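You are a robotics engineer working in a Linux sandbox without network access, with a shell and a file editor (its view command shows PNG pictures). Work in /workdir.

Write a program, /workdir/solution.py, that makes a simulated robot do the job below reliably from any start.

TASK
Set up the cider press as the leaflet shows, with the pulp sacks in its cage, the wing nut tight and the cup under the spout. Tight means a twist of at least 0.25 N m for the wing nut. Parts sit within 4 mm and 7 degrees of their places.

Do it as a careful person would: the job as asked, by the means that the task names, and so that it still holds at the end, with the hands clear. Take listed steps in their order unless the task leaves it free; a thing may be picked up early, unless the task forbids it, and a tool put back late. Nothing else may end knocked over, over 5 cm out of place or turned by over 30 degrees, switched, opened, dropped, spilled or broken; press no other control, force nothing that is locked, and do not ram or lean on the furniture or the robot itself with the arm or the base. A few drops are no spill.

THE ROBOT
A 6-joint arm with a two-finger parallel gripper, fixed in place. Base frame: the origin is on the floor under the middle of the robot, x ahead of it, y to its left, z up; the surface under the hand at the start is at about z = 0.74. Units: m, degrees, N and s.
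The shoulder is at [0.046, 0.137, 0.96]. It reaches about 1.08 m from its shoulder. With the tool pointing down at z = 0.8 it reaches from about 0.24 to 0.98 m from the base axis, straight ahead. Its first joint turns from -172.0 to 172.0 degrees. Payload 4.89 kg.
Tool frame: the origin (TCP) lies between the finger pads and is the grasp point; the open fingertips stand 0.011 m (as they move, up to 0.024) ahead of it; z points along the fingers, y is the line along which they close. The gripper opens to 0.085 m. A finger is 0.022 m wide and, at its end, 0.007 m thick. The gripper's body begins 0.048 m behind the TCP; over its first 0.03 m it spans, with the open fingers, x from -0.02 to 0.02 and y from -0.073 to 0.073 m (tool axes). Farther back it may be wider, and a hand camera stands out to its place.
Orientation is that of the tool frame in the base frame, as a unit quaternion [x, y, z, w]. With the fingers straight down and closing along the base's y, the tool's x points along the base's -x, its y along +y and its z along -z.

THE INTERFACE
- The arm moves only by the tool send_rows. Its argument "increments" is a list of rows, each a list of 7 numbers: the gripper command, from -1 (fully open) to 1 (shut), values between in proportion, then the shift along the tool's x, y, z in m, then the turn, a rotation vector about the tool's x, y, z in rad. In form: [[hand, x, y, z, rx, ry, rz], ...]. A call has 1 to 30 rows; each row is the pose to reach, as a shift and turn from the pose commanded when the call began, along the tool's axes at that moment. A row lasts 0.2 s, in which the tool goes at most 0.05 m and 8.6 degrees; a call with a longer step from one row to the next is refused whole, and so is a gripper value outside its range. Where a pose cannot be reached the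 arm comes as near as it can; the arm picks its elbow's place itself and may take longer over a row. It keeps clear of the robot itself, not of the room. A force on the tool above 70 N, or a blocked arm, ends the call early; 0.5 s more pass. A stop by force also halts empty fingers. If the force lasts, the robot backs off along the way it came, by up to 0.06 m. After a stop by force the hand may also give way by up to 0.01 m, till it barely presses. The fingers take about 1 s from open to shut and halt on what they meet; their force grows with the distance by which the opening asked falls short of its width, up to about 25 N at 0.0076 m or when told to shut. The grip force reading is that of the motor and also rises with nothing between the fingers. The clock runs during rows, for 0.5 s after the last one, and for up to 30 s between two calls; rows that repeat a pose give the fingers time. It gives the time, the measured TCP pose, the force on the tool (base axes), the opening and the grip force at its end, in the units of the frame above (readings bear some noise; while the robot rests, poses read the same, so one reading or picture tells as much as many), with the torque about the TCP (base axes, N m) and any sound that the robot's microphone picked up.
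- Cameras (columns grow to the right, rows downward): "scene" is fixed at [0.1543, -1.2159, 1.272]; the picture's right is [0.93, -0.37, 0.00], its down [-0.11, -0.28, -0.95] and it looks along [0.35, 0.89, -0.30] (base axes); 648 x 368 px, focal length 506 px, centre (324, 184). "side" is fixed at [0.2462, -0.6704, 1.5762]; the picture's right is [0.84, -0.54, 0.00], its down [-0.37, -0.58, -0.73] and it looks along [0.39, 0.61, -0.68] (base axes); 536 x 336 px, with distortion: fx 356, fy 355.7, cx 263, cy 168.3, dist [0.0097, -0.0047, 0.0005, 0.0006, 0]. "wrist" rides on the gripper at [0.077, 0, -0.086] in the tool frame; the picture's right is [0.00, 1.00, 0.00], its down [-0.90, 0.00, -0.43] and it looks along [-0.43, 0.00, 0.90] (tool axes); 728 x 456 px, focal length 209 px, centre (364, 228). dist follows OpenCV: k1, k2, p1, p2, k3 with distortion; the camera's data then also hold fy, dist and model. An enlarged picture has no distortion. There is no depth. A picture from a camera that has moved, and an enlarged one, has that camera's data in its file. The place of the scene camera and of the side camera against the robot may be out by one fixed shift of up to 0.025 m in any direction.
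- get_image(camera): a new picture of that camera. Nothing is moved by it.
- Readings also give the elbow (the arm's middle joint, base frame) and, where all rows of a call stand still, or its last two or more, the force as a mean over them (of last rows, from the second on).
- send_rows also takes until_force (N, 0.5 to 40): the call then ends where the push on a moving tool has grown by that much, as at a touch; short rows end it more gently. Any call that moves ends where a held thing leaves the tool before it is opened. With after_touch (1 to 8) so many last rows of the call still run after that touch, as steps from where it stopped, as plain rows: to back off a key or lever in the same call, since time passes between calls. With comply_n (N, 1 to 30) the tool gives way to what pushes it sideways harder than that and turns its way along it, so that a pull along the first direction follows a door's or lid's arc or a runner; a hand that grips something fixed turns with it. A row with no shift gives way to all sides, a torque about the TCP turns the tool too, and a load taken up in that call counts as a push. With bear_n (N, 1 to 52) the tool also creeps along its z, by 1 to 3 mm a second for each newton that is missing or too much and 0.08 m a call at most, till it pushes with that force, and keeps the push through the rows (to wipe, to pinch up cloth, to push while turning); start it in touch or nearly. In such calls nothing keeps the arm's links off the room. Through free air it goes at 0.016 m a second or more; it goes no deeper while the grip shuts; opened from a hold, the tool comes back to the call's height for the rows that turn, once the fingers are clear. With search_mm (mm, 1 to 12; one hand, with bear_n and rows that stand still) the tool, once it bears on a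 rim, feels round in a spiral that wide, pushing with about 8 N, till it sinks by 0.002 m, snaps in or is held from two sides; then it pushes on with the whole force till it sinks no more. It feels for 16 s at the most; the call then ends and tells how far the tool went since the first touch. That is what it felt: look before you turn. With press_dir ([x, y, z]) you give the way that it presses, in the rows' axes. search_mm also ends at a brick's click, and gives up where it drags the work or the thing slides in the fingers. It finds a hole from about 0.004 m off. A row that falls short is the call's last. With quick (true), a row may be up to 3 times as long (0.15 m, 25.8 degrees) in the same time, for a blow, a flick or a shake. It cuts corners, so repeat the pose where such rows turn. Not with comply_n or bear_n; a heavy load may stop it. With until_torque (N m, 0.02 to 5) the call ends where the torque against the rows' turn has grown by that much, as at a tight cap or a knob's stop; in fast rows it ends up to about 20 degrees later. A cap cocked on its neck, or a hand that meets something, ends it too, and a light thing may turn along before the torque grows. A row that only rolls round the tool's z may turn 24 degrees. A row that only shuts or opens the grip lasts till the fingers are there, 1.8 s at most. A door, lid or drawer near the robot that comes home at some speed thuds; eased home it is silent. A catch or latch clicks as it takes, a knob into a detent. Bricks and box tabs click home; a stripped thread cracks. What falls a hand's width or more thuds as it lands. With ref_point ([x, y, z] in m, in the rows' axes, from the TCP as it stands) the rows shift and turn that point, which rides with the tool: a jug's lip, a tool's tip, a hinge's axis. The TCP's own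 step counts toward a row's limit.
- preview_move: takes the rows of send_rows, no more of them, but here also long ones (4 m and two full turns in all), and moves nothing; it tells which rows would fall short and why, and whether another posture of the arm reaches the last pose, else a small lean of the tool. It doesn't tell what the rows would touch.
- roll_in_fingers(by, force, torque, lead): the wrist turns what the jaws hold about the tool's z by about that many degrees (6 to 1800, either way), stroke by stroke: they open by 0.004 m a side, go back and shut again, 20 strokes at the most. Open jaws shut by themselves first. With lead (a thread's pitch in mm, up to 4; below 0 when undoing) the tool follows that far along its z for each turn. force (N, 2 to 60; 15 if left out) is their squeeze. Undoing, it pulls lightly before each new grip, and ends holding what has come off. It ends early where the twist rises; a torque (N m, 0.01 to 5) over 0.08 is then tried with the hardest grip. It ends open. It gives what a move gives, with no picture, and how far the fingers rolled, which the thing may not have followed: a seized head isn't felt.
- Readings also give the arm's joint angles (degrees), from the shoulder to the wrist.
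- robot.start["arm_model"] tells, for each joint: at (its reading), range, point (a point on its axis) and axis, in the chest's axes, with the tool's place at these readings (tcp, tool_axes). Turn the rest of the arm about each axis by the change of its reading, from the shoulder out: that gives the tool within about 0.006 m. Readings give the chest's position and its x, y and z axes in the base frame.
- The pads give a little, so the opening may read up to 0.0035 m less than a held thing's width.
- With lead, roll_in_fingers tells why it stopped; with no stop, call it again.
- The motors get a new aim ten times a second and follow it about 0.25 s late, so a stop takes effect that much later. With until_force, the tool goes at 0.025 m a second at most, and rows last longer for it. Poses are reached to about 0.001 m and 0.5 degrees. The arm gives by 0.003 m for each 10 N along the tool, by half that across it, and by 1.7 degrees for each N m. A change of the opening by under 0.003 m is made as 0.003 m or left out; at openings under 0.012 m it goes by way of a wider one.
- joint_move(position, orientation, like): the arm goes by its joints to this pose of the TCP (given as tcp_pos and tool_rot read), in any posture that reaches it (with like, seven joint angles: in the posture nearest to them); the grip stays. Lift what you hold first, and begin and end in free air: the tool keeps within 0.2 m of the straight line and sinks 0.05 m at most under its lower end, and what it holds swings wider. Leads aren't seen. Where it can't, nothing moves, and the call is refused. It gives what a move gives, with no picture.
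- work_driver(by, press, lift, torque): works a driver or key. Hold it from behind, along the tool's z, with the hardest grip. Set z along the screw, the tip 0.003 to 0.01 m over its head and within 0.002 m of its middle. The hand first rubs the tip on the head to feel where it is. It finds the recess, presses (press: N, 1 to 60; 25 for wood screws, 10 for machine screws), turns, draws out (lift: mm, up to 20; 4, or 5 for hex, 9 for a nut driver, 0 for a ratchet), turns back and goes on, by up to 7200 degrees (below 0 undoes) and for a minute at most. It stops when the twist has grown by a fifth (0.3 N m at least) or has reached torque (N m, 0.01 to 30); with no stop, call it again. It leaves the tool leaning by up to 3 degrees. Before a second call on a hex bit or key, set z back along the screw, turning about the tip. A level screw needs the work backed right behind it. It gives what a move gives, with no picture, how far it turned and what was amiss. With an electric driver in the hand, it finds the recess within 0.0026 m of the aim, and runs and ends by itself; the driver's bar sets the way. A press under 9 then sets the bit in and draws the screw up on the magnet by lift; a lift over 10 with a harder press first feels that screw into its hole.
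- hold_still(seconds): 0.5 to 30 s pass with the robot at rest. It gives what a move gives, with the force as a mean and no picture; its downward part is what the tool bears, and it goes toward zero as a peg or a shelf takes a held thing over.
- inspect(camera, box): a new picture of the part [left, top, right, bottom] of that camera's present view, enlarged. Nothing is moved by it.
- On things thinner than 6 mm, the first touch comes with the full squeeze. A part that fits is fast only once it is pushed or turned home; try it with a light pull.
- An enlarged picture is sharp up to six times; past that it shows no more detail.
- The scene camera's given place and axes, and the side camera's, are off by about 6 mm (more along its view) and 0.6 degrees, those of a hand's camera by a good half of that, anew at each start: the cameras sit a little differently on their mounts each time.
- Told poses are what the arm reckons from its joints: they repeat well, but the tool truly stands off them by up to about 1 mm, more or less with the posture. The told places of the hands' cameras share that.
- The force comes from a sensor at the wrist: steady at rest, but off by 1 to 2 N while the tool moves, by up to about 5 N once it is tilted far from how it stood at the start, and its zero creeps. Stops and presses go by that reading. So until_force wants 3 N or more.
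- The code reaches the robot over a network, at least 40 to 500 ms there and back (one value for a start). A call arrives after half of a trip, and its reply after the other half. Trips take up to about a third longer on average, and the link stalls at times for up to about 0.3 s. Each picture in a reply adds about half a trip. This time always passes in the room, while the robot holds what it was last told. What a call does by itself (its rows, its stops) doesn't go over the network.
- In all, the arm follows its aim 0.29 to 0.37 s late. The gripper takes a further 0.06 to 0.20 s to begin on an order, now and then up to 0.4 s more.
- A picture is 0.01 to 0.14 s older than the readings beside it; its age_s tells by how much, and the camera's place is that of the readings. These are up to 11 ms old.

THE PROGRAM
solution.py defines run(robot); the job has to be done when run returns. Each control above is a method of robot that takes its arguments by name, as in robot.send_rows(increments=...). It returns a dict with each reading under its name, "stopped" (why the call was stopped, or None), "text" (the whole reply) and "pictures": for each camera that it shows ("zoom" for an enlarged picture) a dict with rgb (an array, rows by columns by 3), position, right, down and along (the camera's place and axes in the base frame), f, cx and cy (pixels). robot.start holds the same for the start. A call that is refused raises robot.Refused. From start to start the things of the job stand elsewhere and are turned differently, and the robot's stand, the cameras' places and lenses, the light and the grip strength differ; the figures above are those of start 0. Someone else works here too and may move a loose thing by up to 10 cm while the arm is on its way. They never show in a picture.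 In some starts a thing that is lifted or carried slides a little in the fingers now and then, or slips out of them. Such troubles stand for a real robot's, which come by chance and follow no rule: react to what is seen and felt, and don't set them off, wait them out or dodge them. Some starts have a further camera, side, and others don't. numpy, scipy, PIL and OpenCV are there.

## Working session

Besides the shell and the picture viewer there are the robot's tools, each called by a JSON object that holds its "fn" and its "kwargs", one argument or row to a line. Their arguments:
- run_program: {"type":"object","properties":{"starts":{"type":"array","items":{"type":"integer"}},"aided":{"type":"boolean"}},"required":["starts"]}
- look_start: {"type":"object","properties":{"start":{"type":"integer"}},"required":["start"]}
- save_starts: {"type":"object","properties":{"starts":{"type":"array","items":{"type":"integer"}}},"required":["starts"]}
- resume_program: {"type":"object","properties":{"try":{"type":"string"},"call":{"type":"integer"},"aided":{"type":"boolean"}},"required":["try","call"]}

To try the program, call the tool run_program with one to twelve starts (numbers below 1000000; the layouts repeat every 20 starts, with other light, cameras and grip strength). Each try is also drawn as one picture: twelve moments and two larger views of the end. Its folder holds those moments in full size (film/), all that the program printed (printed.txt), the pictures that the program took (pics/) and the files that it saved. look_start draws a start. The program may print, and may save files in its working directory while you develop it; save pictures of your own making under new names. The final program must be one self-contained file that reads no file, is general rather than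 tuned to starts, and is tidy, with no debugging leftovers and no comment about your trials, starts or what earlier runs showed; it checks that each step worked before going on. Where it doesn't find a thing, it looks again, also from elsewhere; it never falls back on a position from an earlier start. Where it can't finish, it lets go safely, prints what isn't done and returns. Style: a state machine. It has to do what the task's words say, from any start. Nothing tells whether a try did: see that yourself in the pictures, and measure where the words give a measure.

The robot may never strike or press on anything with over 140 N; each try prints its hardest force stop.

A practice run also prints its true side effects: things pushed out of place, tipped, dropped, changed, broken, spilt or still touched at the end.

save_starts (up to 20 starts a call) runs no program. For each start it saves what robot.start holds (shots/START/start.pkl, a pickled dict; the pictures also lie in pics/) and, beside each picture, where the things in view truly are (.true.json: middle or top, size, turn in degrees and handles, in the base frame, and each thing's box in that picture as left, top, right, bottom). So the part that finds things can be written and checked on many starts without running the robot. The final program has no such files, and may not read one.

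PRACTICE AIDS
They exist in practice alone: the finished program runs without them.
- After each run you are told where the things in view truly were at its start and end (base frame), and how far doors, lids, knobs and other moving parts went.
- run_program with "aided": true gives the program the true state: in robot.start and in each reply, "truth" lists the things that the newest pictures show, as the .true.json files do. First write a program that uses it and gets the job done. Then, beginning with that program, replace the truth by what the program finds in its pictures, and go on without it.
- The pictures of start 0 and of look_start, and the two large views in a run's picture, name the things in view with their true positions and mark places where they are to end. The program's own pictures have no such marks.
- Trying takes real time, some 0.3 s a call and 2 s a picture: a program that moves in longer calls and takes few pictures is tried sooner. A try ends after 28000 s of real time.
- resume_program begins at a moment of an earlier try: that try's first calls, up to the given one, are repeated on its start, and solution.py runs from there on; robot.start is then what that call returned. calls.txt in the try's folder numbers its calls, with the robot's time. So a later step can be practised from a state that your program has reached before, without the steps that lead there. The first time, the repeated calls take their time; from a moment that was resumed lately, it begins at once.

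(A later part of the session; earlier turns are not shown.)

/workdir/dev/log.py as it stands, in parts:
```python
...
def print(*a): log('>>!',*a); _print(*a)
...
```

{"fn": "run_program", "kwargs": {
  "starts": [60,63,79,66],
  "aided": true
}}

```text
start 60: the program ran to its end; ended at 601 s after 338 calls; force stops 0; side effects: none; picture: runs/028_start60/film.png
truly, at the start (base frame, m): cider press stand middle [0.661, 0.045, 0.863], turned -91.0 degrees; drain disc middle [0.755, -0.161, 0.764], turned -90.0 degrees; spindle sleeve middle [0.707, 0.276, 0.794], turned 112.0 degrees; low eyed cage half middle [0.754, 0.404, 0.802], turned -87.0 degrees; high eyed cage half middle [0.637, 0.398, 0.802], turned -87.0 degrees; cage pin middle [0.794, 0.224, 0.798], turned -87.0 degrees; apple pulp sack middle [0.448, 0.426, 0.78], turned 3.0 degrees; half moon plank middle [0.613, -0.162, 0.767], turned -90.0 degrees; pressing block middle [0.534, -0.162, 0.765], turned 0.0 degrees; cage pin middle [0.744, 0.221, 0.798], turned -87.0 degrees; apple pulp sack middle [0.435, 0.212, 0.763], turned -65.0 degrees; half moon plank middle [0.613, -0.328, 0.767], turned -90.0 degrees; pressing block middle [0.486, -0.294, 0.76], turned -36.0 degrees; thrust plate middle [0.772, -0.427, 0.759], turned -54.0 degrees; cider cup middle [0.633, 0.236, 0.776], turned 19.0 degrees; wing nut middle [0.68, -0.381, 0.768], turned 91.0 degrees
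truly, at the end (base frame, m): cider press stand middle [0.661, 0.045, 0.863], turned -91.0 degrees; drain disc middle [0.692, 0.044, 0.842], turned -64.0 degrees; spindle sleeve middle [0.692, 0.044, 0.896], turned 103.0 degrees; low eyed cage half middle [0.727, 0.045, 0.88], turned -92.0 degrees; high eyed cage half middle [0.658, 0.046, 0.88], turned 88.0 degrees; cage pin middle [0.695, 0.132, 0.898], turned -176.0 degrees; apple pulp sack middle [0.731, 0.044, 0.873], turned -93.0 degrees; half moon plank middle [0.613, -0.162, 0.767], turned -90.0 degrees; pressing block middle [0.534, -0.162, 0.765], turned 0.0 degrees; cage pin middle [0.69, -0.042, 0.898], turned -12.0 degrees; apple pulp sack middle [0.435, 0.211, 0.763], turned -64.0 degrees; half moon plank middle [0.613, -0.328, 0.767], turned -90.0 degrees; pressing block middle [0.486, -0.294, 0.76], turned -36.0 degrees; thrust plate middle [0.772, -0.427, 0.759], turned -54.0 degrees; cider cup middle [0.633, 0.236, 0.776], turned 19.0 degrees; wing nut middle [0.68, -0.381, 0.768], turned 91.0 degrees
drain disc: the part has been moved
near pulp sack: the hand has no room to set the part down
near pulp sack: the hand has no room to set the part down
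near pulp sack: the hand has no room to set the part down
near pulp sack: the hand has no room to set the part down
near pulp sack: the hand has no room to set the part down
near pulp sack: the hand has no room to set the part down
near pulp sack: the hand has no room to set the part down
near pulp sack: the hand has no room to set the part down
near pulp sack: the hand has no room to set the part down
near pulp sack: the hand has no room to set the part down
near pulp sack: the hand has no room to set the part down
near pulp sack: the hand has no room to set the part down
Not done: the near pulp sack is not in place; the far plank is not in place; the near plank is not in place; the left block is not in place; the right block is not in place; the thrust plate is not in place; the wing nut is not in place; the cup is not in place; the wing nut is not tight

start 63: the program ran to its end; ended at 1788 s after 970 calls; force stops 0; side effects: none; picture: runs/028_start63/film.png
truly, at the start (base frame, m): cider press stand middle [0.6, 0.145, 0.863], turned -90.0 degrees; drain disc middle [0.705, -0.06, 0.764], turned -90.0 degrees; spindle sleeve middle [0.677, 0.451, 0.794], turned 23.0 degrees; low eyed cage half middle [0.762, 0.541, 0.8], turned 178.0 degrees; high eyed cage half middle [0.602, 0.49, 0.802], turned -90.0 degrees; cage pin middle [0.749, 0.308, 0.798], turned -90.0 degrees; apple pulp sack middle [0.47, 0.554, 0.787], turned 57.0 degrees; half moon plank middle [0.564, -0.062, 0.767], turned -90.0 degrees; pressing block middle [0.484, -0.062, 0.765], turned 0.0 degrees; cage pin middle [0.699, 0.308, 0.798], turned -90.0 degrees; apple pulp sack middle [0.476, 0.321, 0.787], turned -80.0 degrees; half moon plank middle [0.552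, -0.27, 0.767], turned 69.0 degrees; pressing block middle [0.424, -0.134, 0.753], turned 18.0 degrees; thrust plate middle [0.73, -0.23, 0.763], turned -90.0 degrees; cider cup middle [0.575, 0.31, 0.776], turned -90.0 degrees; wing nut middle [0.638, -0.274, 0.768], turned -85.0 degrees
truly, at the end (base frame, m): cider press stand middle [0.6, 0.145, 0.863], turned -90.0 degrees; drain disc middle [0.633, 0.145, 0.842], turned -58.0 degrees; spindle sleeve middle [0.632, 0.145, 0.896], turned -13.0 degrees; low eyed cage half middle [0.667, 0.145, 0.88], turned -89.0 degrees; high eyed cage half middle [0.598, 0.146, 0.88], turned 90.0 degrees; cage pin middle [0.633, 0.059, 0.898], turned 59.0 degrees; apple pulp sack middle [0.671, 0.148, 0.873], turned -88.0 degrees; half moon plank middle [0.601, 0.146, 0.923], turned 90.0 degrees; pressing block middle [0.632, 0.172, 0.935], turned 90.0 degrees; cage pin middle [0.632, 0.232, 0.898], turned -169.0 degrees; apple pulp sack middle [0.594, 0.145, 0.873], turned 91.0 degrees; half moon plank middle [0.664, 0.146, 0.923], turned -90.0 degrees; pressing block middle [0.631, 0.118, 0.935], turned 90.0 degrees; thrust plate middle [0.632, 0.146, 0.959], turned -53.0 degrees; cider cup middle [0.503, 0.144, 0.781], turned -115.0 degrees; wing nut middle [0.632, 0.145, 0.986], turned -99.0 degrees
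far pulp sack: there is no free grasp
right block: the hand has no room to set the part down
Not done: the left cage pin is not in place; the right cage pin is not in place

start 79: the program ran to its end; ended at 1383 s after 775 calls; force stops 0; side effects: none; picture: runs/028_start79/film.png
truly, at the start (base frame, m): cider press stand middle [0.627, 0.001, 0.863], turned -90.0 degrees; drain disc middle [0.705, -0.21, 0.764], turned -90.0 degrees; spindle sleeve middle [0.716, 0.198, 0.794], turned 156.0 degrees; low eyed cage half middle [0.721, 0.392, 0.802], turned 83.0 degrees; high eyed cage half middle [0.582, 0.354, 0.802], turned 88.0 degrees; cage pin middle [0.75, 0.158, 0.798], turned -90.0 degrees; apple pulp sack middle [0.421, 0.369, 0.782], turned 2.0 degrees; half moon plank middle [0.564, -0.212, 0.767], turned -90.0 degrees; pressing block middle [0.484, -0.212, 0.765], turned 0.0 degrees; cage pin middle [0.699, 0.158, 0.798], turned -90.0 degrees; apple pulp sack middle [0.396, 0.204, 0.763], turned -67.0 degrees; half moon plank middle [0.569, -0.357, 0.767], turned 81.0 degrees; pressing block middle [0.394, -0.33, 0.753], turned -33.0 degrees; thrust plate middle [0.73, -0.38, 0.763], turned -90.0 degrees; cider cup middle [0.575, 0.16, 0.776], turned -90.0 degrees; wing nut middle [0.64, -0.38, 0.768], turned -90.0 degrees
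truly, at the end (base frame, m): cider press stand middle [0.627, 0.001, 0.863], turned -90.0 degrees; drain disc middle [0.66, 0.001, 0.842], turned -90.0 degrees; spindle sleeve middle [0.659, 0.001, 0.896], turned 127.0 degrees; low eyed cage half middle [0.694, 0.001, 0.88], turned -90.0 degrees; high eyed cage half middle [0.626, 0.0, 0.88], turned 90.0 degrees; cage pin middle [0.66, -0.087, 0.898], turned -25.0 degrees; apple pulp sack middle [0.699, -0.001, 0.873], turned -91.0 degrees; half moon plank middle [0.628, 0.0, 0.923], turned 90.0 degrees; pressing block middle [0.659, 0.027, 0.935], turned 90.0 degrees; cage pin middle [0.661, 0.087, 0.898], turned -95.0 degrees; apple pulp sack middle [0.621, 0.0, 0.873], turned 91.0 degrees; half moon plank middle [0.692, 0.001, 0.923], turned -90.0 degrees; pressing block middle [0.66, -0.026, 0.935], turned 90.0 degrees; thrust plate middle [0.66, 0.001, 0.959], turned -59.0 degrees; cider cup middle [0.53, 0.001, 0.781], turned -98.0 degrees; wing nut middle [0.659, 0.001, 0.986], turned -97.0 degrees
The press is set up.

start 66: the program ran to its end; ended at 1500 s after 781 calls; force stops 0; side effects: none; picture: runs/028_start66/film.png
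truly, at the start (base frame, m): cider press stand middle [0.62, 0.153, 0.863], turned -90.0 degrees; drain disc middle [0.705, -0.06, 0.764], turned -90.0 degrees; spindle sleeve middle [0.481, 0.392, 0.794], turned 177.0 degrees; low eyed cage half middle [0.719, 0.49, 0.802], turned -90.0 degrees; high eyed cage half middle [0.602, 0.49, 0.802], turned -90.0 degrees; cage pin middle [0.749, 0.308, 0.798], turned -90.0 degrees; apple pulp sack middle [0.405, 0.522, 0.775], turned -93.0 degrees; half moon plank middle [0.564, -0.062, 0.767], turned -90.0 degrees; pressing block middle [0.484, -0.062, 0.765], turned 0.0 degrees; cage pin middle [0.699, 0.308, 0.798], turned -90.0 degrees; apple pulp sack middle [0.473, 0.317, 0.787], turned -30.0 degrees; half moon plank middle [0.564, -0.228, 0.767], turned -90.0 degrees; pressing block middle [0.386, -0.179, 0.753], turned -100.0 degrees; thrust plate middle [0.738, -0.316, 0.761], turned -100.0 degrees; cider cup middle [0.586, 0.327, 0.776], turned 59.0 degrees; wing nut middle [0.64, -0.23, 0.768], turned -90.0 degrees
truly, at the end (base frame, m): cider press stand middle [0.62, 0.153, 0.863], turned -90.0 degrees; drain disc middle [0.652, 0.154, 0.842], turned -78.0 degrees; spindle sleeve middle [0.652, 0.153, 0.896], turned 156.0 degrees; low eyed cage half middle [0.686, 0.154, 0.88], turned -89.0 degrees; high eyed cage half middle [0.619, 0.153, 0.88], turned 91.0 degrees; cage pin middle [0.652, 0.24, 0.898], turned -176.0 degrees; apple pulp sack middle [0.614, 0.154, 0.873], turned 88.0 degrees; half moon plank middle [0.683, 0.153, 0.923], turned -89.0 degrees; pressing block middle [0.651, 0.179, 0.935], turned 91.0 degrees; cage pin middle [0.654, 0.066, 0.898], turned 28.0 degrees; apple pulp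 sack middle [0.688, 0.162, 0.873], turned -77.0 degrees; half moon plank middle [0.619, 0.153, 0.923], turned 91.0 degrees; pressing block middle [0.652, 0.126, 0.935], turned -89.0 degrees; thrust plate middle [0.651, 0.153, 0.959], turned -53.0 degrees; cider cup middle [0.522, 0.151, 0.781], turned 31.0 degrees; wing nut middle [0.652, 0.153, 0.986], turned -100.0 degrees
The press is set up.
```

```bash
cd /workdir; grep '^>>' runs/028_start66/log.txt | cut -c1-130; echo; grep '^>>' runs/028_start60/log.txt | cut -c1-130 | head -30
```

```text
>> drain disc: miss 0.23 TRUE [0.5 0.  0.1] yaw 2 tilt 0 t162
>> spindle sleeve: miss 0.14 TRUE [-1.5  0.   0. ] yaw 0 tilt 0 t217
>> low-eyed cage half: miss 0.30 TRUE [-0.4  0.   0. ] yaw 1 tilt 0 t284
>> high-eyed cage half: miss 0.16 TRUE [-1.5 -1.   0. ] yaw 1 tilt 0 t382
>> low-eyed cage half: miss 0.34 TRUE [-0.4  1.   0. ] yaw 0 tilt 0 t382
>> left cage pin: miss 0.25 TRUE [-1.5 -0.8  0.3] yaw 0 tilt 1 t438
>> high-eyed cage half: miss 0.16 TRUE [-1.5 -1.   0. ] yaw 1 tilt 0 t438
>> low-eyed cage half: miss 0.33 TRUE [-0.4  1.   0. ] yaw 0 tilt 0 t438
>> right cage pin: miss 0.12 TRUE [ 0.5 -0.2  0.3] yaw 0 tilt 0 t496
>> high-eyed cage half: miss 0.23 TRUE [-1.5 -1.   0. ] yaw 1 tilt 0 t496
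>> low-eyed cage half: miss 0.16 TRUE [0.6 0.  0. ] yaw 1 tilt 0 t496
>> far pulp sack: miss 2.07 TRUE [-3.7 -8.   0. ] yaw -8 tilt 0 t553
>> far pulp sack: miss 2.17 TRUE [ 0.3 -1.   0. ] yaw -2 tilt 0 t592
>> far pulp sack: miss 1.26 TRUE [-0.7  6.   0. ] yaw 6 tilt 0 t630
>> far pulp sack: miss 0.16 TRUE [-1.7  9.   0. ] yaw 12 tilt 0 t669
>> high-eyed cage half: miss 0.17 TRUE [-1.5 -1.   0. ] yaw 1 tilt 0 t669
>> low-eyed cage half: miss 0.24 TRUE [1.6 1.  0. ] yaw 1 tilt 0 t669
>> near pulp sack: miss 2.39 TRUE [-1.3  9.   0. ] yaw -4 tilt 0 t733
>> near pulp sack: miss 0.45 TRUE [-0.3  1.   0. ] yaw -2 tilt 0 t770
>> high-eyed cage half: miss 0.25 TRUE [-0.5 -0.   0. ] yaw 1 tilt 0 t770
>> low-eyed cage half: miss 0.30 TRUE [1.6 1.  0. ] yaw 1 tilt 0 t770
>> far pulp sack: miss 0.44 TRUE [-2.7  9.   0. ] yaw 13 tilt 0 t770
>> far plank: miss 0.20 TRUE [-1.9  1.   0. ] yaw 1 tilt 0 t825
>> high-eyed cage half: miss 0.21 TRUE [-0.5 -0.   0. ] yaw 1 tilt 0 t825
>> low-eyed cage half: miss 0.32 TRUE [1.6 1.  0. ] yaw 1 tilt 0 t825
>> near plank: miss 0.12 TRUE [-1.1 -0.   0. ] yaw 1 tilt 0 t889
>> high-eyed cage half: miss 0.25 TRUE [-0.5 -0.   0. ] yaw 1 tilt 0 t889
>> low-eyed cage half: miss 0.28 TRUE [1.6 1.  0. ] yaw 1 tilt 0 t889
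>> far plank: miss 0.20 TRUE [-1.9  1.   0. ] yaw 1 tilt 0 t889
>> left block: miss 0.37 TRUE [-1.5  0.6  0.1] yaw 1 tilt 0 t947
>> right block: miss 0.38 TRUE [-0.5  0.4  0.1] yaw 1 tilt 0 t1002
>> left block: miss 0.38 TRUE [-1.5  0.6  0.1] yaw 1 tilt 0 t1002
>> thrust plate: miss 0.13 TRUE [-0.5  0.   0.1] yaw 0 tilt 0 t1060
>> wing nut: miss 0.11 TRUE [-0.5  0.   0.3] yaw 0 tilt 0 t1110
>> cup: miss 0.26 TRUE [-1.1 -2.   0.3] yaw 0 tilt 0 t1498
>>! The press is set up.

>>! drain disc: the part has been moved
>> drain disc: miss 0.37 TRUE [-0.5  0.6  0.1] yaw -2 tilt 0 t179
>> spindle sleeve: miss 0.31 TRUE [-2.5 -0.5  0. ] yaw 0 tilt 0 t230
>> low-eyed cage half: miss 0.40 TRUE [-0.4  0.1  0. ] yaw 0 tilt 0 t292
>> high-eyed cage half: miss 0.21 TRUE [-1.6  1.   0. ] yaw 0 tilt 0 t354
>> low-eyed cage half: miss 0.42 TRUE [-0.4  0.1  0. ] yaw 0 tilt 0 t354
>> left cage pin: miss 0.27 TRUE [-0.   0.8  0.3] yaw 0 tilt 0 t406
>> high-eyed cage half: miss 0.23 TRUE [-1.6  1.   0. ] yaw 0 tilt 0 t406
>> low-eyed cage half: miss 0.11 TRUE [-0.4  0.1  0. ] yaw 0 tilt 0 t406
>> right cage pin: miss 0.47 TRUE [-2.   0.3  0.3] yaw 0 tilt 1 t460
>> high-eyed cage half: miss 0.30 TRUE [-1.6  1.   0. ] yaw -1 tilt 0 t460
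>> low-eyed cage half: miss 0.53 TRUE [0.5 1.2 0. ] yaw -1 tilt 0 t460
>> far pulp sack: miss 1.00 TRUE [3.3 1.3 0. ] yaw -2 tilt 0 t517
>> far pulp sack: miss 0.53 TRUE [-0.7  0.2  0. ] yaw -2 tilt 0 t552
>> high-eyed cage half: miss 0.23 TRUE [-2.6  0.9  0. ] yaw -1 tilt 0 t552
>> low-eyed cage half: miss 0.39 TRUE [0.5 1.2 0. ] yaw -1 tilt 0 t552
>>! near pulp sack: the hand has no room to set the part down
>>! near pulp sack: the hand has no room to set the part down
>>! near pulp sack: the hand has no room to set the part down
>>! near pulp sack: the hand has no room to set the part down
>>! near pulp sack: the hand has no room to set the part down
>>! near pulp sack: the hand has no room to set the part down
>>! near pulp sack: the hand has no room to set the part down
>>! near pulp sack: the hand has no room to set the part down
>>! near pulp sack: the hand has no room to set the part down
>>! near pulp sack: the hand has no room to set the part down
>>! near pulp sack: the hand has no room to set the part down
>>! near pulp sack: the hand has no room to set the part down
>>! Not done: the near pulp sack is not in place; the far plank is not in place; the near plank is not in place; the left block is
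```

```bash
cd /workdir && grep '^>>' runs/028_start63/log.txt | cut -c1-130 | awk '{a[NR]=$0} END{for(i=1;i<=NR;i++) print a[i]}' | grep -v 'cage half: miss 0\.[0-5]'
```

```text
>> drain disc: miss 0.37 TRUE [-0.5 -1.   0.1] yaw 1 tilt 0 t161
>> spindle sleeve: miss 0.22 TRUE [0.5 0.  0. ] yaw 0 tilt 0 t215
>> high-eyed cage half: miss 0.92 TRUE [-0.5 -2.   0. ] yaw 0 tilt 0 t351
>> high-eyed cage half: miss 1.31 TRUE [ 0.5 -1.   0. ] yaw -1 tilt 0 t381
>> high-eyed cage half: miss 1.52 TRUE [ 1.5 -0.   0. ] yaw -2 tilt 0 t412
>> high-eyed cage half: miss 1.38 TRUE [ 0.5 -1.   0. ] yaw -2 tilt 0 t442
>> high-eyed cage half: miss 1.46 TRUE [ 0.5 -1.   0. ] yaw -2 tilt 0 t473
>> high-eyed cage half: miss 1.27 TRUE [ 0.5 -2.   0. ] yaw -1 tilt 0 t504
>> high-eyed cage half: miss 1.38 TRUE [-0.5 -2.   0. ] yaw -2 tilt 0 t534
>> left cage pin: miss 0.18 TRUE [ 4.5 -1.8  0.3] yaw 0 tilt 1 t592
>> high-eyed cage half: miss 1.44 TRUE [ 0.5 -1.   0. ] yaw -2 tilt 0 t592
>> low-eyed cage half: miss 1.22 TRUE [ 2.6 -2.   0. ] yaw -2 tilt 0 t592
>> low-eyed cage half: miss 1.29 TRUE [ 2.6 -2.   0. ] yaw -2 tilt 0 t597
>> high-eyed cage half: miss 1.37 TRUE [ 0.5 -1.   0. ] yaw -2 tilt 0 t628
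>> right cage pin: miss 0.31 TRUE [-1.5 -2.2  0.3] yaw 0 tilt 0 t688
>> high-eyed cage half: miss 1.44 TRUE [-0.5 -1.   0. ] yaw -2 tilt 0 t688
>> low-eyed cage half: miss 0.74 TRUE [-0.4 -2.   0. ] yaw 0 tilt 0 t688
>> low-eyed cage half: miss 0.65 TRUE [-0.4 -2.   0. ] yaw 0 tilt 0 t693
>> high-eyed cage half: miss 1.45 TRUE [-0.5 -1.   0. ] yaw -2 tilt 0 t693
>>! far pulp sack: there is no free grasp
>> far pulp sack: miss 1.09 TRUE [3.3 3.  0. ] yaw 2 tilt 0 t779
>> far pulp sack: miss 0.27 TRUE [-0.7  2.   0. ] yaw 2 tilt 0 t819
>> high-eyed cage half: miss 0.63 TRUE [-1.5  1.   0. ] yaw -1 tilt 0 t819
>> low-eyed cage half: miss 0.75 TRUE [1.6 0.  0. ] yaw -1 tilt 0 t819
>> low-eyed cage half: miss 0.79 TRUE [1.6 0.  0. ] yaw -1 tilt 0 t825
>> low-eyed cage half: miss 0.62 TRUE [0.6 0.  0. ] yaw 1 tilt 0 t857
>> high-eyed cage half: miss 0.69 TRUE [-1.5  1.   0. ] yaw -1 tilt 0 t857
>> near pulp sack: miss 1.14 TRUE [-4.3  1.   0. ] yaw 1 tilt 0 t924
>> near pulp sack: miss 0.32 TRUE [-0.3 -0.   0. ] yaw 1 tilt 0 t961
>> low-eyed cage half: miss 0.63 TRUE [1.6 0.  0. ] yaw 1 tilt 0 t961
>> far pulp sack: miss 0.36 TRUE [0.3 3.  0. ] yaw 2 tilt 0 t961
>> far plank: miss 0.17 TRUE [-0.9  1.   0. ] yaw 0 tilt 0 t1028
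>> near plank: miss 0.34 TRUE [0.9 1.  0. ] yaw 0 tilt 0 t1090
>> far plank: miss 0.27 TRUE [-0.9  1.   0. ] yaw 0 tilt 0 t1090
>> left block: miss 0.22 TRUE [-0.5  0.6  0.1] yaw 0 tilt 0 t1147
>>! right block: the hand has no room to set the part down
>> right block: miss 0.41 TRUE [-1.5 -0.6  0.1] yaw 0 tilt 0 t1263
>> left block: miss 0.28 TRUE [-0.5  0.6  0.1] yaw 0 tilt 0 t1263
>> thrust plate: miss 0.25 TRUE [-0.5  1.   0.1] yaw 0 tilt 0 t1319
>> wing nut: miss 0.30 TRUE [-0.5  0.   0.3] yaw 0 tilt 0 t1391
>> cup: miss 0.21 TRUE [-0.1 -1.   0.3] yaw 0 tilt 0 t1786
>>! Not done: the left cage pin is not in place; the right cage pin is not in place
```

```bash
cd /workdir && grep -n '^==\|^>' runs/028_start66/log.txt | awk -F: '$0 ~ /far pulp sack/ && !s {s=1} s' | sed -n 1,75p | cut -c1-190 | grep -v "== next\|== plan"
```

```text
310:== locate far pulp sack #273 t496
313:>  fit#279 sack x2 0.31 moved [-0.9  0.4 -0.8] 1deg | truth d[-0.1 -0.4  0.3] yaw 0 tilt 0/0
315:== take far pulp sack #279 t504
316:>  grasp lean 20/30 at [37.6 24.5 72.4] SackStep
319:>  fit#283 sack x1 0.50 moved [0.2 0.  0.2] 1deg | truth d[ 0.1 -0.3  0.4] yaw 0 tilt 1/0
320:>  fit#283 sack x3 0.40 moved [0.  0.  0.1] 0deg | truth d[-0.1 -0.3  0.3] yaw 0 tilt 0/0
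325:>  hold#288 0.39 [0.6 0.4 0.2] [-0. -0.  0.] 0.43 [ 1.7  0.3 -1. ] [-0.  0.  0.] gap 44.5 prior | truth d[ 0.4 -1.   1.1] yaw 0 tilt 0/0
326:== carry far pulp sack #288 t521
330:>  hold#293 0.44 [ 0.3  0.1 -0. ] [-0.  0.  0.] 0.53 [ 1.4 -0.  -1.4] [0. 1. 0.] gap 44.5 prior | truth d[-0.3 -0.4  0.3] yaw -1 tilt 10/9
331:>  stand 0.71/0.70 [-0.1 -0.1  0.1] [ 0.  -0.1 -0.2]
332:== set_down far pulp sack #294 t529
337:>  lower#298 0.1 F[ 1.3 -0.1 -2.2]
338:== release far pulp sack #298 t540
341:== locate far pulp sack #300 t544
345:>  fit#307 sack x2 0.26 moved [-2.8 -5.7  0.2] 8deg | truth d[0.2 2.1 0.1] yaw 2 tilt 3/0
346:== check far pulp sack #307 t553
347:>  settle sack 0.22 error [-2.9 -7.7  0. ] -9 | truth d[ 0.1  0.1 -0. ] yaw 0 tilt 0/0
348:>> far pulp sack: miss 2.07 TRUE [-3.7 -8.   0. ] yaw -8 tilt 0 t553
349:== nudge far pulp sack #307 t553
354:>  lower#312 4.6 F[0.2 0.5 0.8]
359:== locate far pulp sack #316 t585
363:>  fit#323 sack x2 0.18 moved [ 2.2 -0.2  1. ] 6deg | truth d[-1.7 -7.   1. ] yaw -12 tilt 2/0
364:== check far pulp sack #323 t592
365:>  settle sack 0.16 error [ 0.2 -8.4  0. ] -15 | truth d[-0.7 -7.5 -0. ] yaw -13 tilt 0/0
366:>> far pulp sack: miss 2.17 TRUE [ 0.3 -1.   0. ] yaw -2 tilt 0 t592
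367:== nudge far pulp sack #323 t592
372:>  lower#328 4.8 F[-0.4  0.   1.5]
377:== locate far pulp sack #332 t623
381:>  fit#339 sack x2 0.15 moved [-0.4  2.1 -1.5] 3deg | truth d[ -0.1 -12.4  -1.5] yaw -18 tilt 1/0
382:== check far pulp sack #339 t630
383:>  settle sack 0.16 error [-0.  -4.2 -0.1] -9 | truth d[  0.  -10.4  -0.2] yaw -14 tilt 0/0
384:>> far pulp sack: miss 1.26 TRUE [-0.7  6.   0. ] yaw 6 tilt 0 t630
385:== nudge far pulp sack #339 t630
390:>  lower#344 4.7 F[ 0.8 -0.1  1.4]
395:== locate far pulp sack #348 t662
399:>  fit#355 sack x2 0.19 moved [ 0.9  3.  -1.7] 9deg | truth d[  1.9 -10.4  -1.9] yaw -12 tilt 3/0
400:== check far pulp sack #355 t669
401:>  settle sack 0.18 error [ 0.4 -0.5 -0.1] -0 | truth d[ 1.4 -9.6 -0.1] yaw -12 tilt 0/0
402:>> far pulp sack: miss 0.16 TRUE [-1.7  9.   0. ] yaw 12 tilt 0 t669
403:>  settle high half 0.33 error [-0.3  0.2 -0. ] -0 | truth d[ 1.2 -0.  -0.1] yaw -1 tilt 0/0
404:>> high-eyed cage half: miss 0.17 TRUE [-1.5 -1.   0. ] yaw 1 tilt 0 t669
405:>  settle low half 0.34 error [ 0.9  0.1 -0. ] 0 | truth d[-1.4 -1.  -0.1] yaw -0 tilt 0/0
406:>> low-eyed cage half: miss 0.24 TRUE [1.6 1.  0. ] yaw 1 tilt 0 t669
408:== locate near pulp sack #355 t669
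411:>  fit#361 sack x2 0.31 moved [ 1.1 -0.3 -1.4] 1deg | truth d[ 1.6 -0.  -1.2] yaw -0 tilt 1/0
413:== take near pulp sack #361 t676
414:>  grasp lean 19/30 at [37.6 24.5 72.4] SackStep
417:>  fit#365 sack x1 0.48 moved [ 0.  -0.6  0.1] 1deg | truth d[ 1.6 -0.6 -1.1] yaw -1 tilt 2/0
418:>  fit#365 sack x3 0.40 moved [-0.1 -0.2  1. ] 0deg | truth d[ 1.4 -0.2 -0.2] yaw -0 tilt 1/0
423:>  hold#370 0.38 [-0.7 -0.5 -0.5] [-0. -1.  0.] 0.51 [ 0.5 -0.1 -2. ] [-1. -1. -0.] gap 44.5 prior | truth d[-0.2 -0.6 -0.5] yaw -0 tilt 1/0
425:>  hold#372 0.38 [-0.6 -0.4 -0.5] [-0. -1.  1.] 0.52 [ 0.5 -0.1 -2. ] [-1. -1.  0.] gap 44.5 prior | truth d[ 0.1 -0.7 -0.5] yaw -0 tilt 1/0
426:== carry near pulp sack #372 t698
430:>  hold#377 0.49 [0.3 0.8 0.1] [-3. -1.  1.] 0.49 [0.2 0.9 0.3] [-3. -2.  1.] gap 43.7 prior | truth d[-1.5 -2.2  2.2] yaw 2 tilt 10/11
431:>  stand 0.71/0.73 [ 0.4 -0.2 -0. ] [ 0.1  0.  -0.3]
432:== set_down near pulp sack #378 t710
437:>  lower#382 -0.2 F[-0.7  0.7 -1.5]
438:== release near pulp sack #382 t721
441:== locate near pulp sack #384 t724
445:>  fit#391 sack x2 0.22 moved [-0.9  8.6 -2.6] 6deg | truth d[-0.3 -1.3 -2.7] yaw -1 tilt 1/0
446:== check near pulp sack #391 t733
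447:>  settle sack 0.24 error [ 0.4 -9.6 -0. ] -6 | truth d[ 0.1 -0.3 -0.1] yaw -1 tilt 0/0
448:>> near pulp sack: miss 2.39 TRUE [-1.3  9.   0. ] yaw -4 tilt 0 t733
449:== nudge near pulp sack #391 t733
453:>  lower#395 5.0 F[0.4 0.1 1.1]
458:== locate near pulp sack #399 t763
462:>  fit#406 sack x2 0.20 moved [ 0.6 -7.7 -2.5] 2deg | truth d[-0.3 -0.  -2.6] yaw -1 tilt 0/0
463:== check near pulp sack #406 t770
464:>  settle sack 0.24 error [-0.1 -1.8 -0.1] -3 | truth d[-0.3 -0.1 -0.2] yaw -1 tilt 0/0
465:>> near pulp sack: miss 0.45 TRUE [-0.3  1.   0. ] yaw -2 tilt 0 t770
466:>  settle high half 0.33 error [-0.8 -0.4  0.1] -0 | truth d[ 0.7 -0.4  0. ] yaw -0 tilt 0/0
467:>> high-eyed cage half: miss 0.25 TRUE [-0.5 -0.   0. ] yaw 1 tilt 0 t770
468:>  settle low half 0.35 error [0.9 0.3 0.1] -0 | truth d[-1.3 -0.8  0. ] yaw -1 tilt 0/0
```

```bash
cd /workdir && cat src/d_vision.py
```

```text
# ---------------------------------------------------------------------------------------------------------------
# Matching models to pictures
# ---------------------------------------------------------------------------------------------------------------

CAMERA_MOUNT = pose((0.077, 0, -0.0865)) @ turn(Y, -25.5) @ turn(Z, 90)
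SIZE_DOUBT = 0.012


class View:
    """A picture of the hand camera, with the tool's pose and the fingers' opening at that moment."""

    def __init__(self, picture, opening, mount=CAMERA_MOUNT):
        axes = np.column_stack([picture['right'], picture['down'], picture['along']])
        told = pose(picture['position'], Rotation.from_matrix(axes).as_matrix())
        self.tool = told @ inverse(CAMERA_MOUNT)
        self.mount, self.opening = mount, opening
        self.focal, self.centre = picture['f'], np.array([picture['cx'], picture['cy']]) - 0.5
        self.rgb = picture['rgb']
        self.size = np.array(self.rgb.shape[1::-1])
        self._blurred = {}

    @property
    def camera(self):
        return self.tool @ self.mount

    def project(self, points):
        """Pixels and depths of points."""
        local = apply(inverse(self.camera), points)
        depth = np.maximum(local[..., 2], 1e-3)
        return self.centre + self.focal * local[..., :2] / depth[..., None], depth

    def contains(self, pixels, border=3):
        return np.all((pixels >= border) & (pixels < self.size - border), axis=-1)

    def blurred(self, sigma):
        """The picture on a scale that evens out the contrast of light and dark parts."""
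        level = max(0, round(2 * np.log2(max(sigma, 0.1) / 0.8)))
        if level not in self._blurred:
            image = np.log(self.rgb.astype(np.float32) + 30)
            self._blurred[level] = cv2.GaussianBlur(image, (0, 0), 0.8 * 2 ** (level / 2))
        return self._blurred[level]

    def sample(self, pixels, sigma):
        pixels = pixels.astype(np.float32)
        return cv2.remap(self.blurred(sigma), pixels[..., 0], pixels[..., 1], cv2.INTER_LINEAR,
                         borderMode=cv2.BORDER_REPLICATE)

    def unhidden(self, points, others):
        """Which points lie in the picture with neither the hand nor another body in front of them."""
        seen = self.contains(self.project(points)[0])
        eye = self.camera[:3, 3]
        blockers = [(shape, place, 0.0) for shape, place in others]
        blockers.append((hand_shape(self.opening, with_camera=False), self.tool, 1.5 * MM))
        for shape, place, grow in blockers:
            index = np.flatnonzero(seen)
            rays = unit(points[index] - eye)
            index = index[np.linalg.norm(np.cross(rays, apply(place, shape.middle) - eye), axis=1) < shape.radius]
            if len(index):
                back = inverse(place)
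                seen[index] = ~shape.hides(apply(back, points[index]), apply(back, eye), grow - 0.4 * MM)
        return seen


class EdgeSearch:
    """The edges that one picture shows across a model's outline, up to a reach on either side."""

    STEPS = 10

    def __init__(self, view, shape, place, reach, others=(), most=400):
        index = shape.outline(apply(inverse(place), view.camera[:3, 3]))
        index = index[np.linspace(0, len(index) - 1, min(most, len(index))).astype(int)]
        self.expected = len(index)
        index = index[view.unhidden(apply(place, shape.points[index]), others)]
        points = apply(place, shape.points[index])
        pixels, depth = view.project(points)
        along = view.project(points + MM * shape.tangents[index] @ place[:3, :3].T)[0] - pixels
        usable = np.linalg.norm(along, axis=1) > 0.25 * MM * view.focal / depth
        self.view, self.index, self.points = view, index[usable], shape.points[index[usable]]
        self.pixels, along = pixels[usable], unit(along[usable])
        self.normals = along @ np.array([[0, 1], [-1, 0]])
        self.scale = depth[usable] / view.focal
        if not len(self.index):
            self.offsets, self.strength = np.zeros((2, 0, 2 * self.STEPS + 1))
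            return
        step = max(0.7, reach / np.median(self.scale) / self.STEPS)
        grid = step * np.arange(-self.STEPS - 2, self.STEPS + 3)
        line = self.pixels[:, None] + grid[:, None] * self.normals[:, None]
        left, middle, right = (view.sample(line + side * max(step, 1.5) * along[:, None], 0.6 * step)
                               for side in (-1, 0, 1))
        colours = (left + middle + right) / 3
        across = np.linalg.norm(colours[:, 2:] - colours[:, :-2], axis=2)
        lengthwise = np.linalg.norm(right - left, axis=2)[:, 2:-2] * min(1, step / 1.5)
        before, slope, after = across[:, :-2], across[:, 1:-1], across[:, 2:]
        peak = (slope >= before) & (slope > after)
        contrast = np.maximum(slope - 1.5 * lengthwise - 0.01, 0)
        self.strength = peak * contrast ** 2 / (contrast ** 2 + 0.08 ** 2)
        between = 0.5 * (after - before) / np.maximum(2 * slope - before - after, 1e-6)
        self.offsets = (grid[2:-2] + step * peak * between) * self.scale[:, None]

    def match(self, place, sigma):
        """For each point: where it is, how far off its edge lies, how sure that is, and which way closes the gap."""
        view = self.view
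        points = apply(place, self.points)
        pixels, _ = view.project(points)
        moved = np.sum((pixels - self.pixels) * self.normals, 1) * self.scale
        misses = self.offsets - moved[:, None]
        votes = self.strength * np.exp(-0.5 * (misses / sigma) ** 2)
        total = votes.sum(1)
        lean = np.sum((pixels - view.centre) * self.normals, 1) / view.focal
        directions = np.c_[self.normals, -lean] @ view.camera[:3, :3].T
        return points, (votes * misses).sum(1) / (total + 1e-9), total / (total + 0.25), directions

    def support(self, place, sigma):
        """For each point, how clearly an edge lies on it, from 0 to 1."""
        moved = np.sum((self.view.project(apply(place, self.points))[0] - self.pixels) * self.normals, 1) * self.scale
        return (self.strength * np.exp(-0.5 * ((self.offsets - moved[:, None]) / sigma) ** 2)).max(1)

    def evenness(self, place, sigma):
        """The share of the edges that show, marked down where those of one direction are missing."""
        support = self.support(place, sigma)
        weights = (self.normals @ arc(1, 0, 0, 157.5, 8)[:, :2].T) ** 4
        return np.sqrt(support.sum() / max(len(support), 1) * np.min(support @ weights / (weights.sum(0) + 1e-9)))


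def solve_step(blocks, prior, offset):
    """One least-squares step from (Jacobian, misses, weights) blocks and a prior that lies at an offset."""
    normal, right = prior.copy(), prior @ offset
    for jacobian, misses, weights in blocks:
        normal += jacobian.T @ (weights[:, None] * jacobian)
        right += jacobian.T @ (weights * misses)
    return np.linalg.solve(normal, right)


def stiffness(shifts, turns, axes=np.eye(3)):
    """The prior for a pose that may be off by so many millimetres and degrees along and about the axes."""
    frame = np.kron(np.eye(2), axes)
    return frame @ np.diag(np.r_[np.multiply(shifts, MM), np.radians(turns)] ** -2.0) @ frame.T


def lever(points, about, directions):
    return np.c_[directions, np.cross(points - about, directions)]


def fit(views, shape, place, others=(), reaches=(6, 3, 1.5), prior=stiffness((20, 20, 8), (8, 8, 30)), most=300,
        in_sight=0.2):
    """Moves a model from a guess onto its edges in the pictures. Gives its pose and the share of edges that show.

    Where less than a share in_sight of its outline is unhidden, the rest of that share counts as missing.
    """
    guess, prior = place, block_diag(prior, SIZE_DOUBT ** -2)
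    for reach in np.multiply(reaches, MM):
        searches = [EdgeSearch(view, shape, place, reach, others, most) for view in views]
        for sigma in reach / np.array([2, 2, 2.5, 3, 3.5, 4]):
            middle, blocks = apply(place, shape.middle), []
            for search in searches:
                points, misses, weights, directions = search.match(place, sigma)
                growth = np.sum(directions * (points - middle), 1)
                blocks.append((np.c_[lever(points, middle, directions), growth], 1.4 * misses,
                               weights * 40 / max(search.expected, 40) / sigma ** 2))
            offset = np.r_[apply(guess, shape.middle) - middle, rotation_vector(guess @ inverse(place)), 0]
            place = twisted(place, solve_step(blocks, prior, offset)[:6], middle)
    counts = [len(search.points) for search in searches]
    shares = [search.evenness(place, sigma + 0.3 * MM) for search in searches]
    return place, np.dot(counts, shares) / max(sum(counts), in_sight * sum(search.expected for search in searches), 1)


def calibrate(views, trusts, shape, place):
    """Fits a level model and the camera's seat on the hand together. The views get the new seat."""
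    mount, moved = CAMERA_MOUNT, np.zeros(12)
    for view in views:
        view.mount = mount
    prior = np.zeros((12, 12))
    prior[:6, :6], prior[6:, 6:] = stiffness((50, 50, 10), (0.05, 0.05, 20)), stiffness((5, 5, 5), (0.6, 0.6, 0.6))
    for reach in np.array([16, 10, 6, 3, 1.5, 1.2]) * MM:
        searches = [EdgeSearch(view, shape, place, reach, most=900) for view in views]
        for sigma in reach / np.array([2, 2, 2, 2.5, 2.5, 3, 3.5, 4]):
            blocks = []
            for search, trust in zip(searches, trusts):
                points, misses, weights, directions = search.match(place, sigma)
                camera = search.view.camera
                seat = -lever(points, camera[:3, 3], directions) @ np.kron(np.eye(2), camera[:3, :3])
                blocks.append((np.c_[lever(points, place[:3, 3], directions), seat], 1.4 * misses,
                               weights * trust / sigma ** 2))
            step = solve_step(blocks, prior, -moved)
            moved += step
            place, mount = twisted(place, step[:6], place[:3, 3]), mount @ twisted(pose(), step[6:], np.zeros(3))
            for view in views:
                view.mount = mount
    return place, mount, np.mean(np.concatenate([search.support(place, 0.7 * MM) for search in searches]))
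```

```bash
cd /workdir && ls runs/028_start66 | grep -v state | head -20; python3 -c "
import cv2,numpy as np
a=[cv2.imread(f'runs/028_start66/fit_{n:04d}_2.jpg') for n in (323,355)]
print(a[0].shape)
cv2.imwrite('v/a.png',np.vstack(a))"; ls runs/028_start66/pics | sed -n 1,400p | grep -E '^0*3(2[0-9]|5[0-5])'
```

```text
calls.txt
film
film.png
fit_0049_2.jpg
fit_0053_1.jpg
fit_0053_3.jpg
fit_0078_2.jpg
fit_0085_2.jpg
fit_0088_1.jpg
fit_0088_3.jpg
fit_0111_2.jpg
fit_0117_2.jpg
fit_0120_1.jpg
fit_0120_3.jpg
fit_0146_2.jpg
fit_0152_2.jpg
fit_0155_1.jpg
fit_0155_3.jpg
fit_0207_2.jpg
fit_0213_2.jpg
(456, 1456, 3)
322_zoom.json
322_zoom.png
327_zoom.json
327_zoom.png
```

View /workdir/v/a.png

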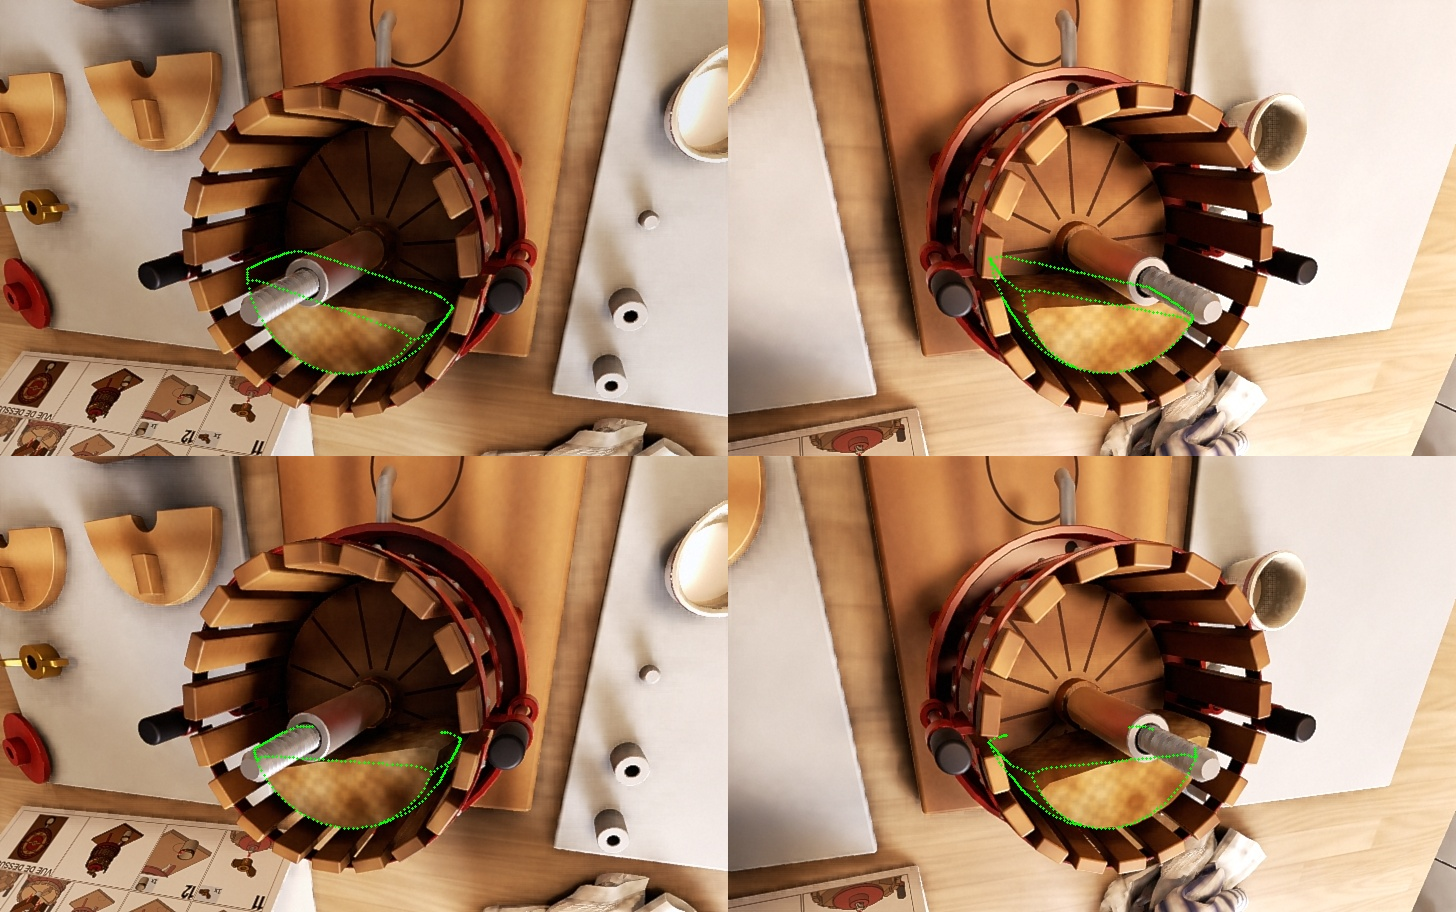

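```bash
cd /workdir && cat st.py; head -30 runs/028_start66/calls.txt | cut -c1-150; ls runs/028_start66/pics | head -30; cat t12.py | head -50
```

```text
"""load a saved state offline: job=load('023_start45',438)"""
import glob,subprocess,sys,os
subprocess.run('python3 - <<X\nimport glob\nopen("/tmp/devmod.py","w").write("".join(open(f).read() for f in sorted(glob.glob("/workdir/src/[a-y]_*.py"))+["/workdir/src/z_main.py","/workdir/dev/common.py","/workdir/dev/log.py"]).replace("open(\'log.txt\', \'w\')","open(\'/dev/stdout\',\'w\')"))\nX',shell=True)
exec(open('/tmp/devmod.py').read())
def load(run,n,name=''):
    f=sorted(glob.glob(f'/workdir/runs/{run}/state_{n:04d}_{name}*.pkl'))[-1]
    class U(pickle.Unpickler):
        def persistent_load(self,p): return globals()[p[1]] if p[0]=='class' else SHAPES[p[1]] if p[0]=='shape' else None
    name,n,d,start=U(open(f,'rb')).load()
    job=Job.__new__(Job); job.__dict__.update(d); return job
1 1.6 s send_rows
2 3.8 s send_rows
3 4.0 s get_image
4 6.5 s preview_move
5 11.4 s send_rows
6 11.6 s inspect
7 11.9 s preview_move
8 17.1 s send_rows
9 17.3 s inspect
10 17.6 s preview_move
11 22.5 s send_rows
12 22.7 s inspect
13 23.3 s preview_move
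14 29.7 s send_rows
15 32.8 s send_rows
16 33.0 s get_image
17 33.5 s preview_move
18 37.0 s send_rows
19 37.2 s inspect
20 37.5 s preview_move
21 41.0 s send_rows
22 41.2 s inspect
23 41.5 s preview_move
24 44.9 s send_rows
25 45.1 s get_image
26 46.0 s preview_move
27 50.5 s send_rows
28 50.8 s inspect
29 51.1 s preview_move
30 53.3 s send_rows
000_scene.json
000_scene.png
000_side.json
000_side.png
000_wrist.json
000_wrist.png
003_wrist.json
003_wrist.png
007_zoom.json
007_zoom.png
012_zoom.json
012_zoom.png
016_zoom.json
016_zoom.png
021_wrist.json
021_wrist.png
025_zoom.json
025_zoom.png
028_zoom.json
028_zoom.png
032_wrist.json
032_wrist.png
036_zoom.json
036_zoom.png
039_zoom.json
039_zoom.png
043_zoom.json
043_zoom.png
046_zoom.json
046_zoom.png
from t6 import *
run=[r for r in RUNS if int(r.split('start')[1])%20==12][0]
K=Kinematics(pickle.load(open('shots/12/start.pkl','rb'))); W=world_of(run); PL=Planner(W,K)
n=W.of_kind('nut')[0]; print(n.middle/MM,tilt_of(n.place),n.place[:3,:3].round(2),[x for k,P,s,x in GT[run] if k=='nut'])
for t in list(W.things):
    if t.kind in PINCHES and t is not n: W.things.remove(t)
for g in grasps_of('nut'):
    tool=n.place@g.tool; h=hand_shape(g.opening(SPARE_TO_TAKE))
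    print(round(lean_of(tool)),PL.reach_cost(tool),[(t.kind,round(W.clearance(h,tool,[u for u in W.things if u is not t])/MM,1)) for t in W.things if t is not n and W.clearance(h,tool,[u for u in W.things if u is not t])<.01])
```

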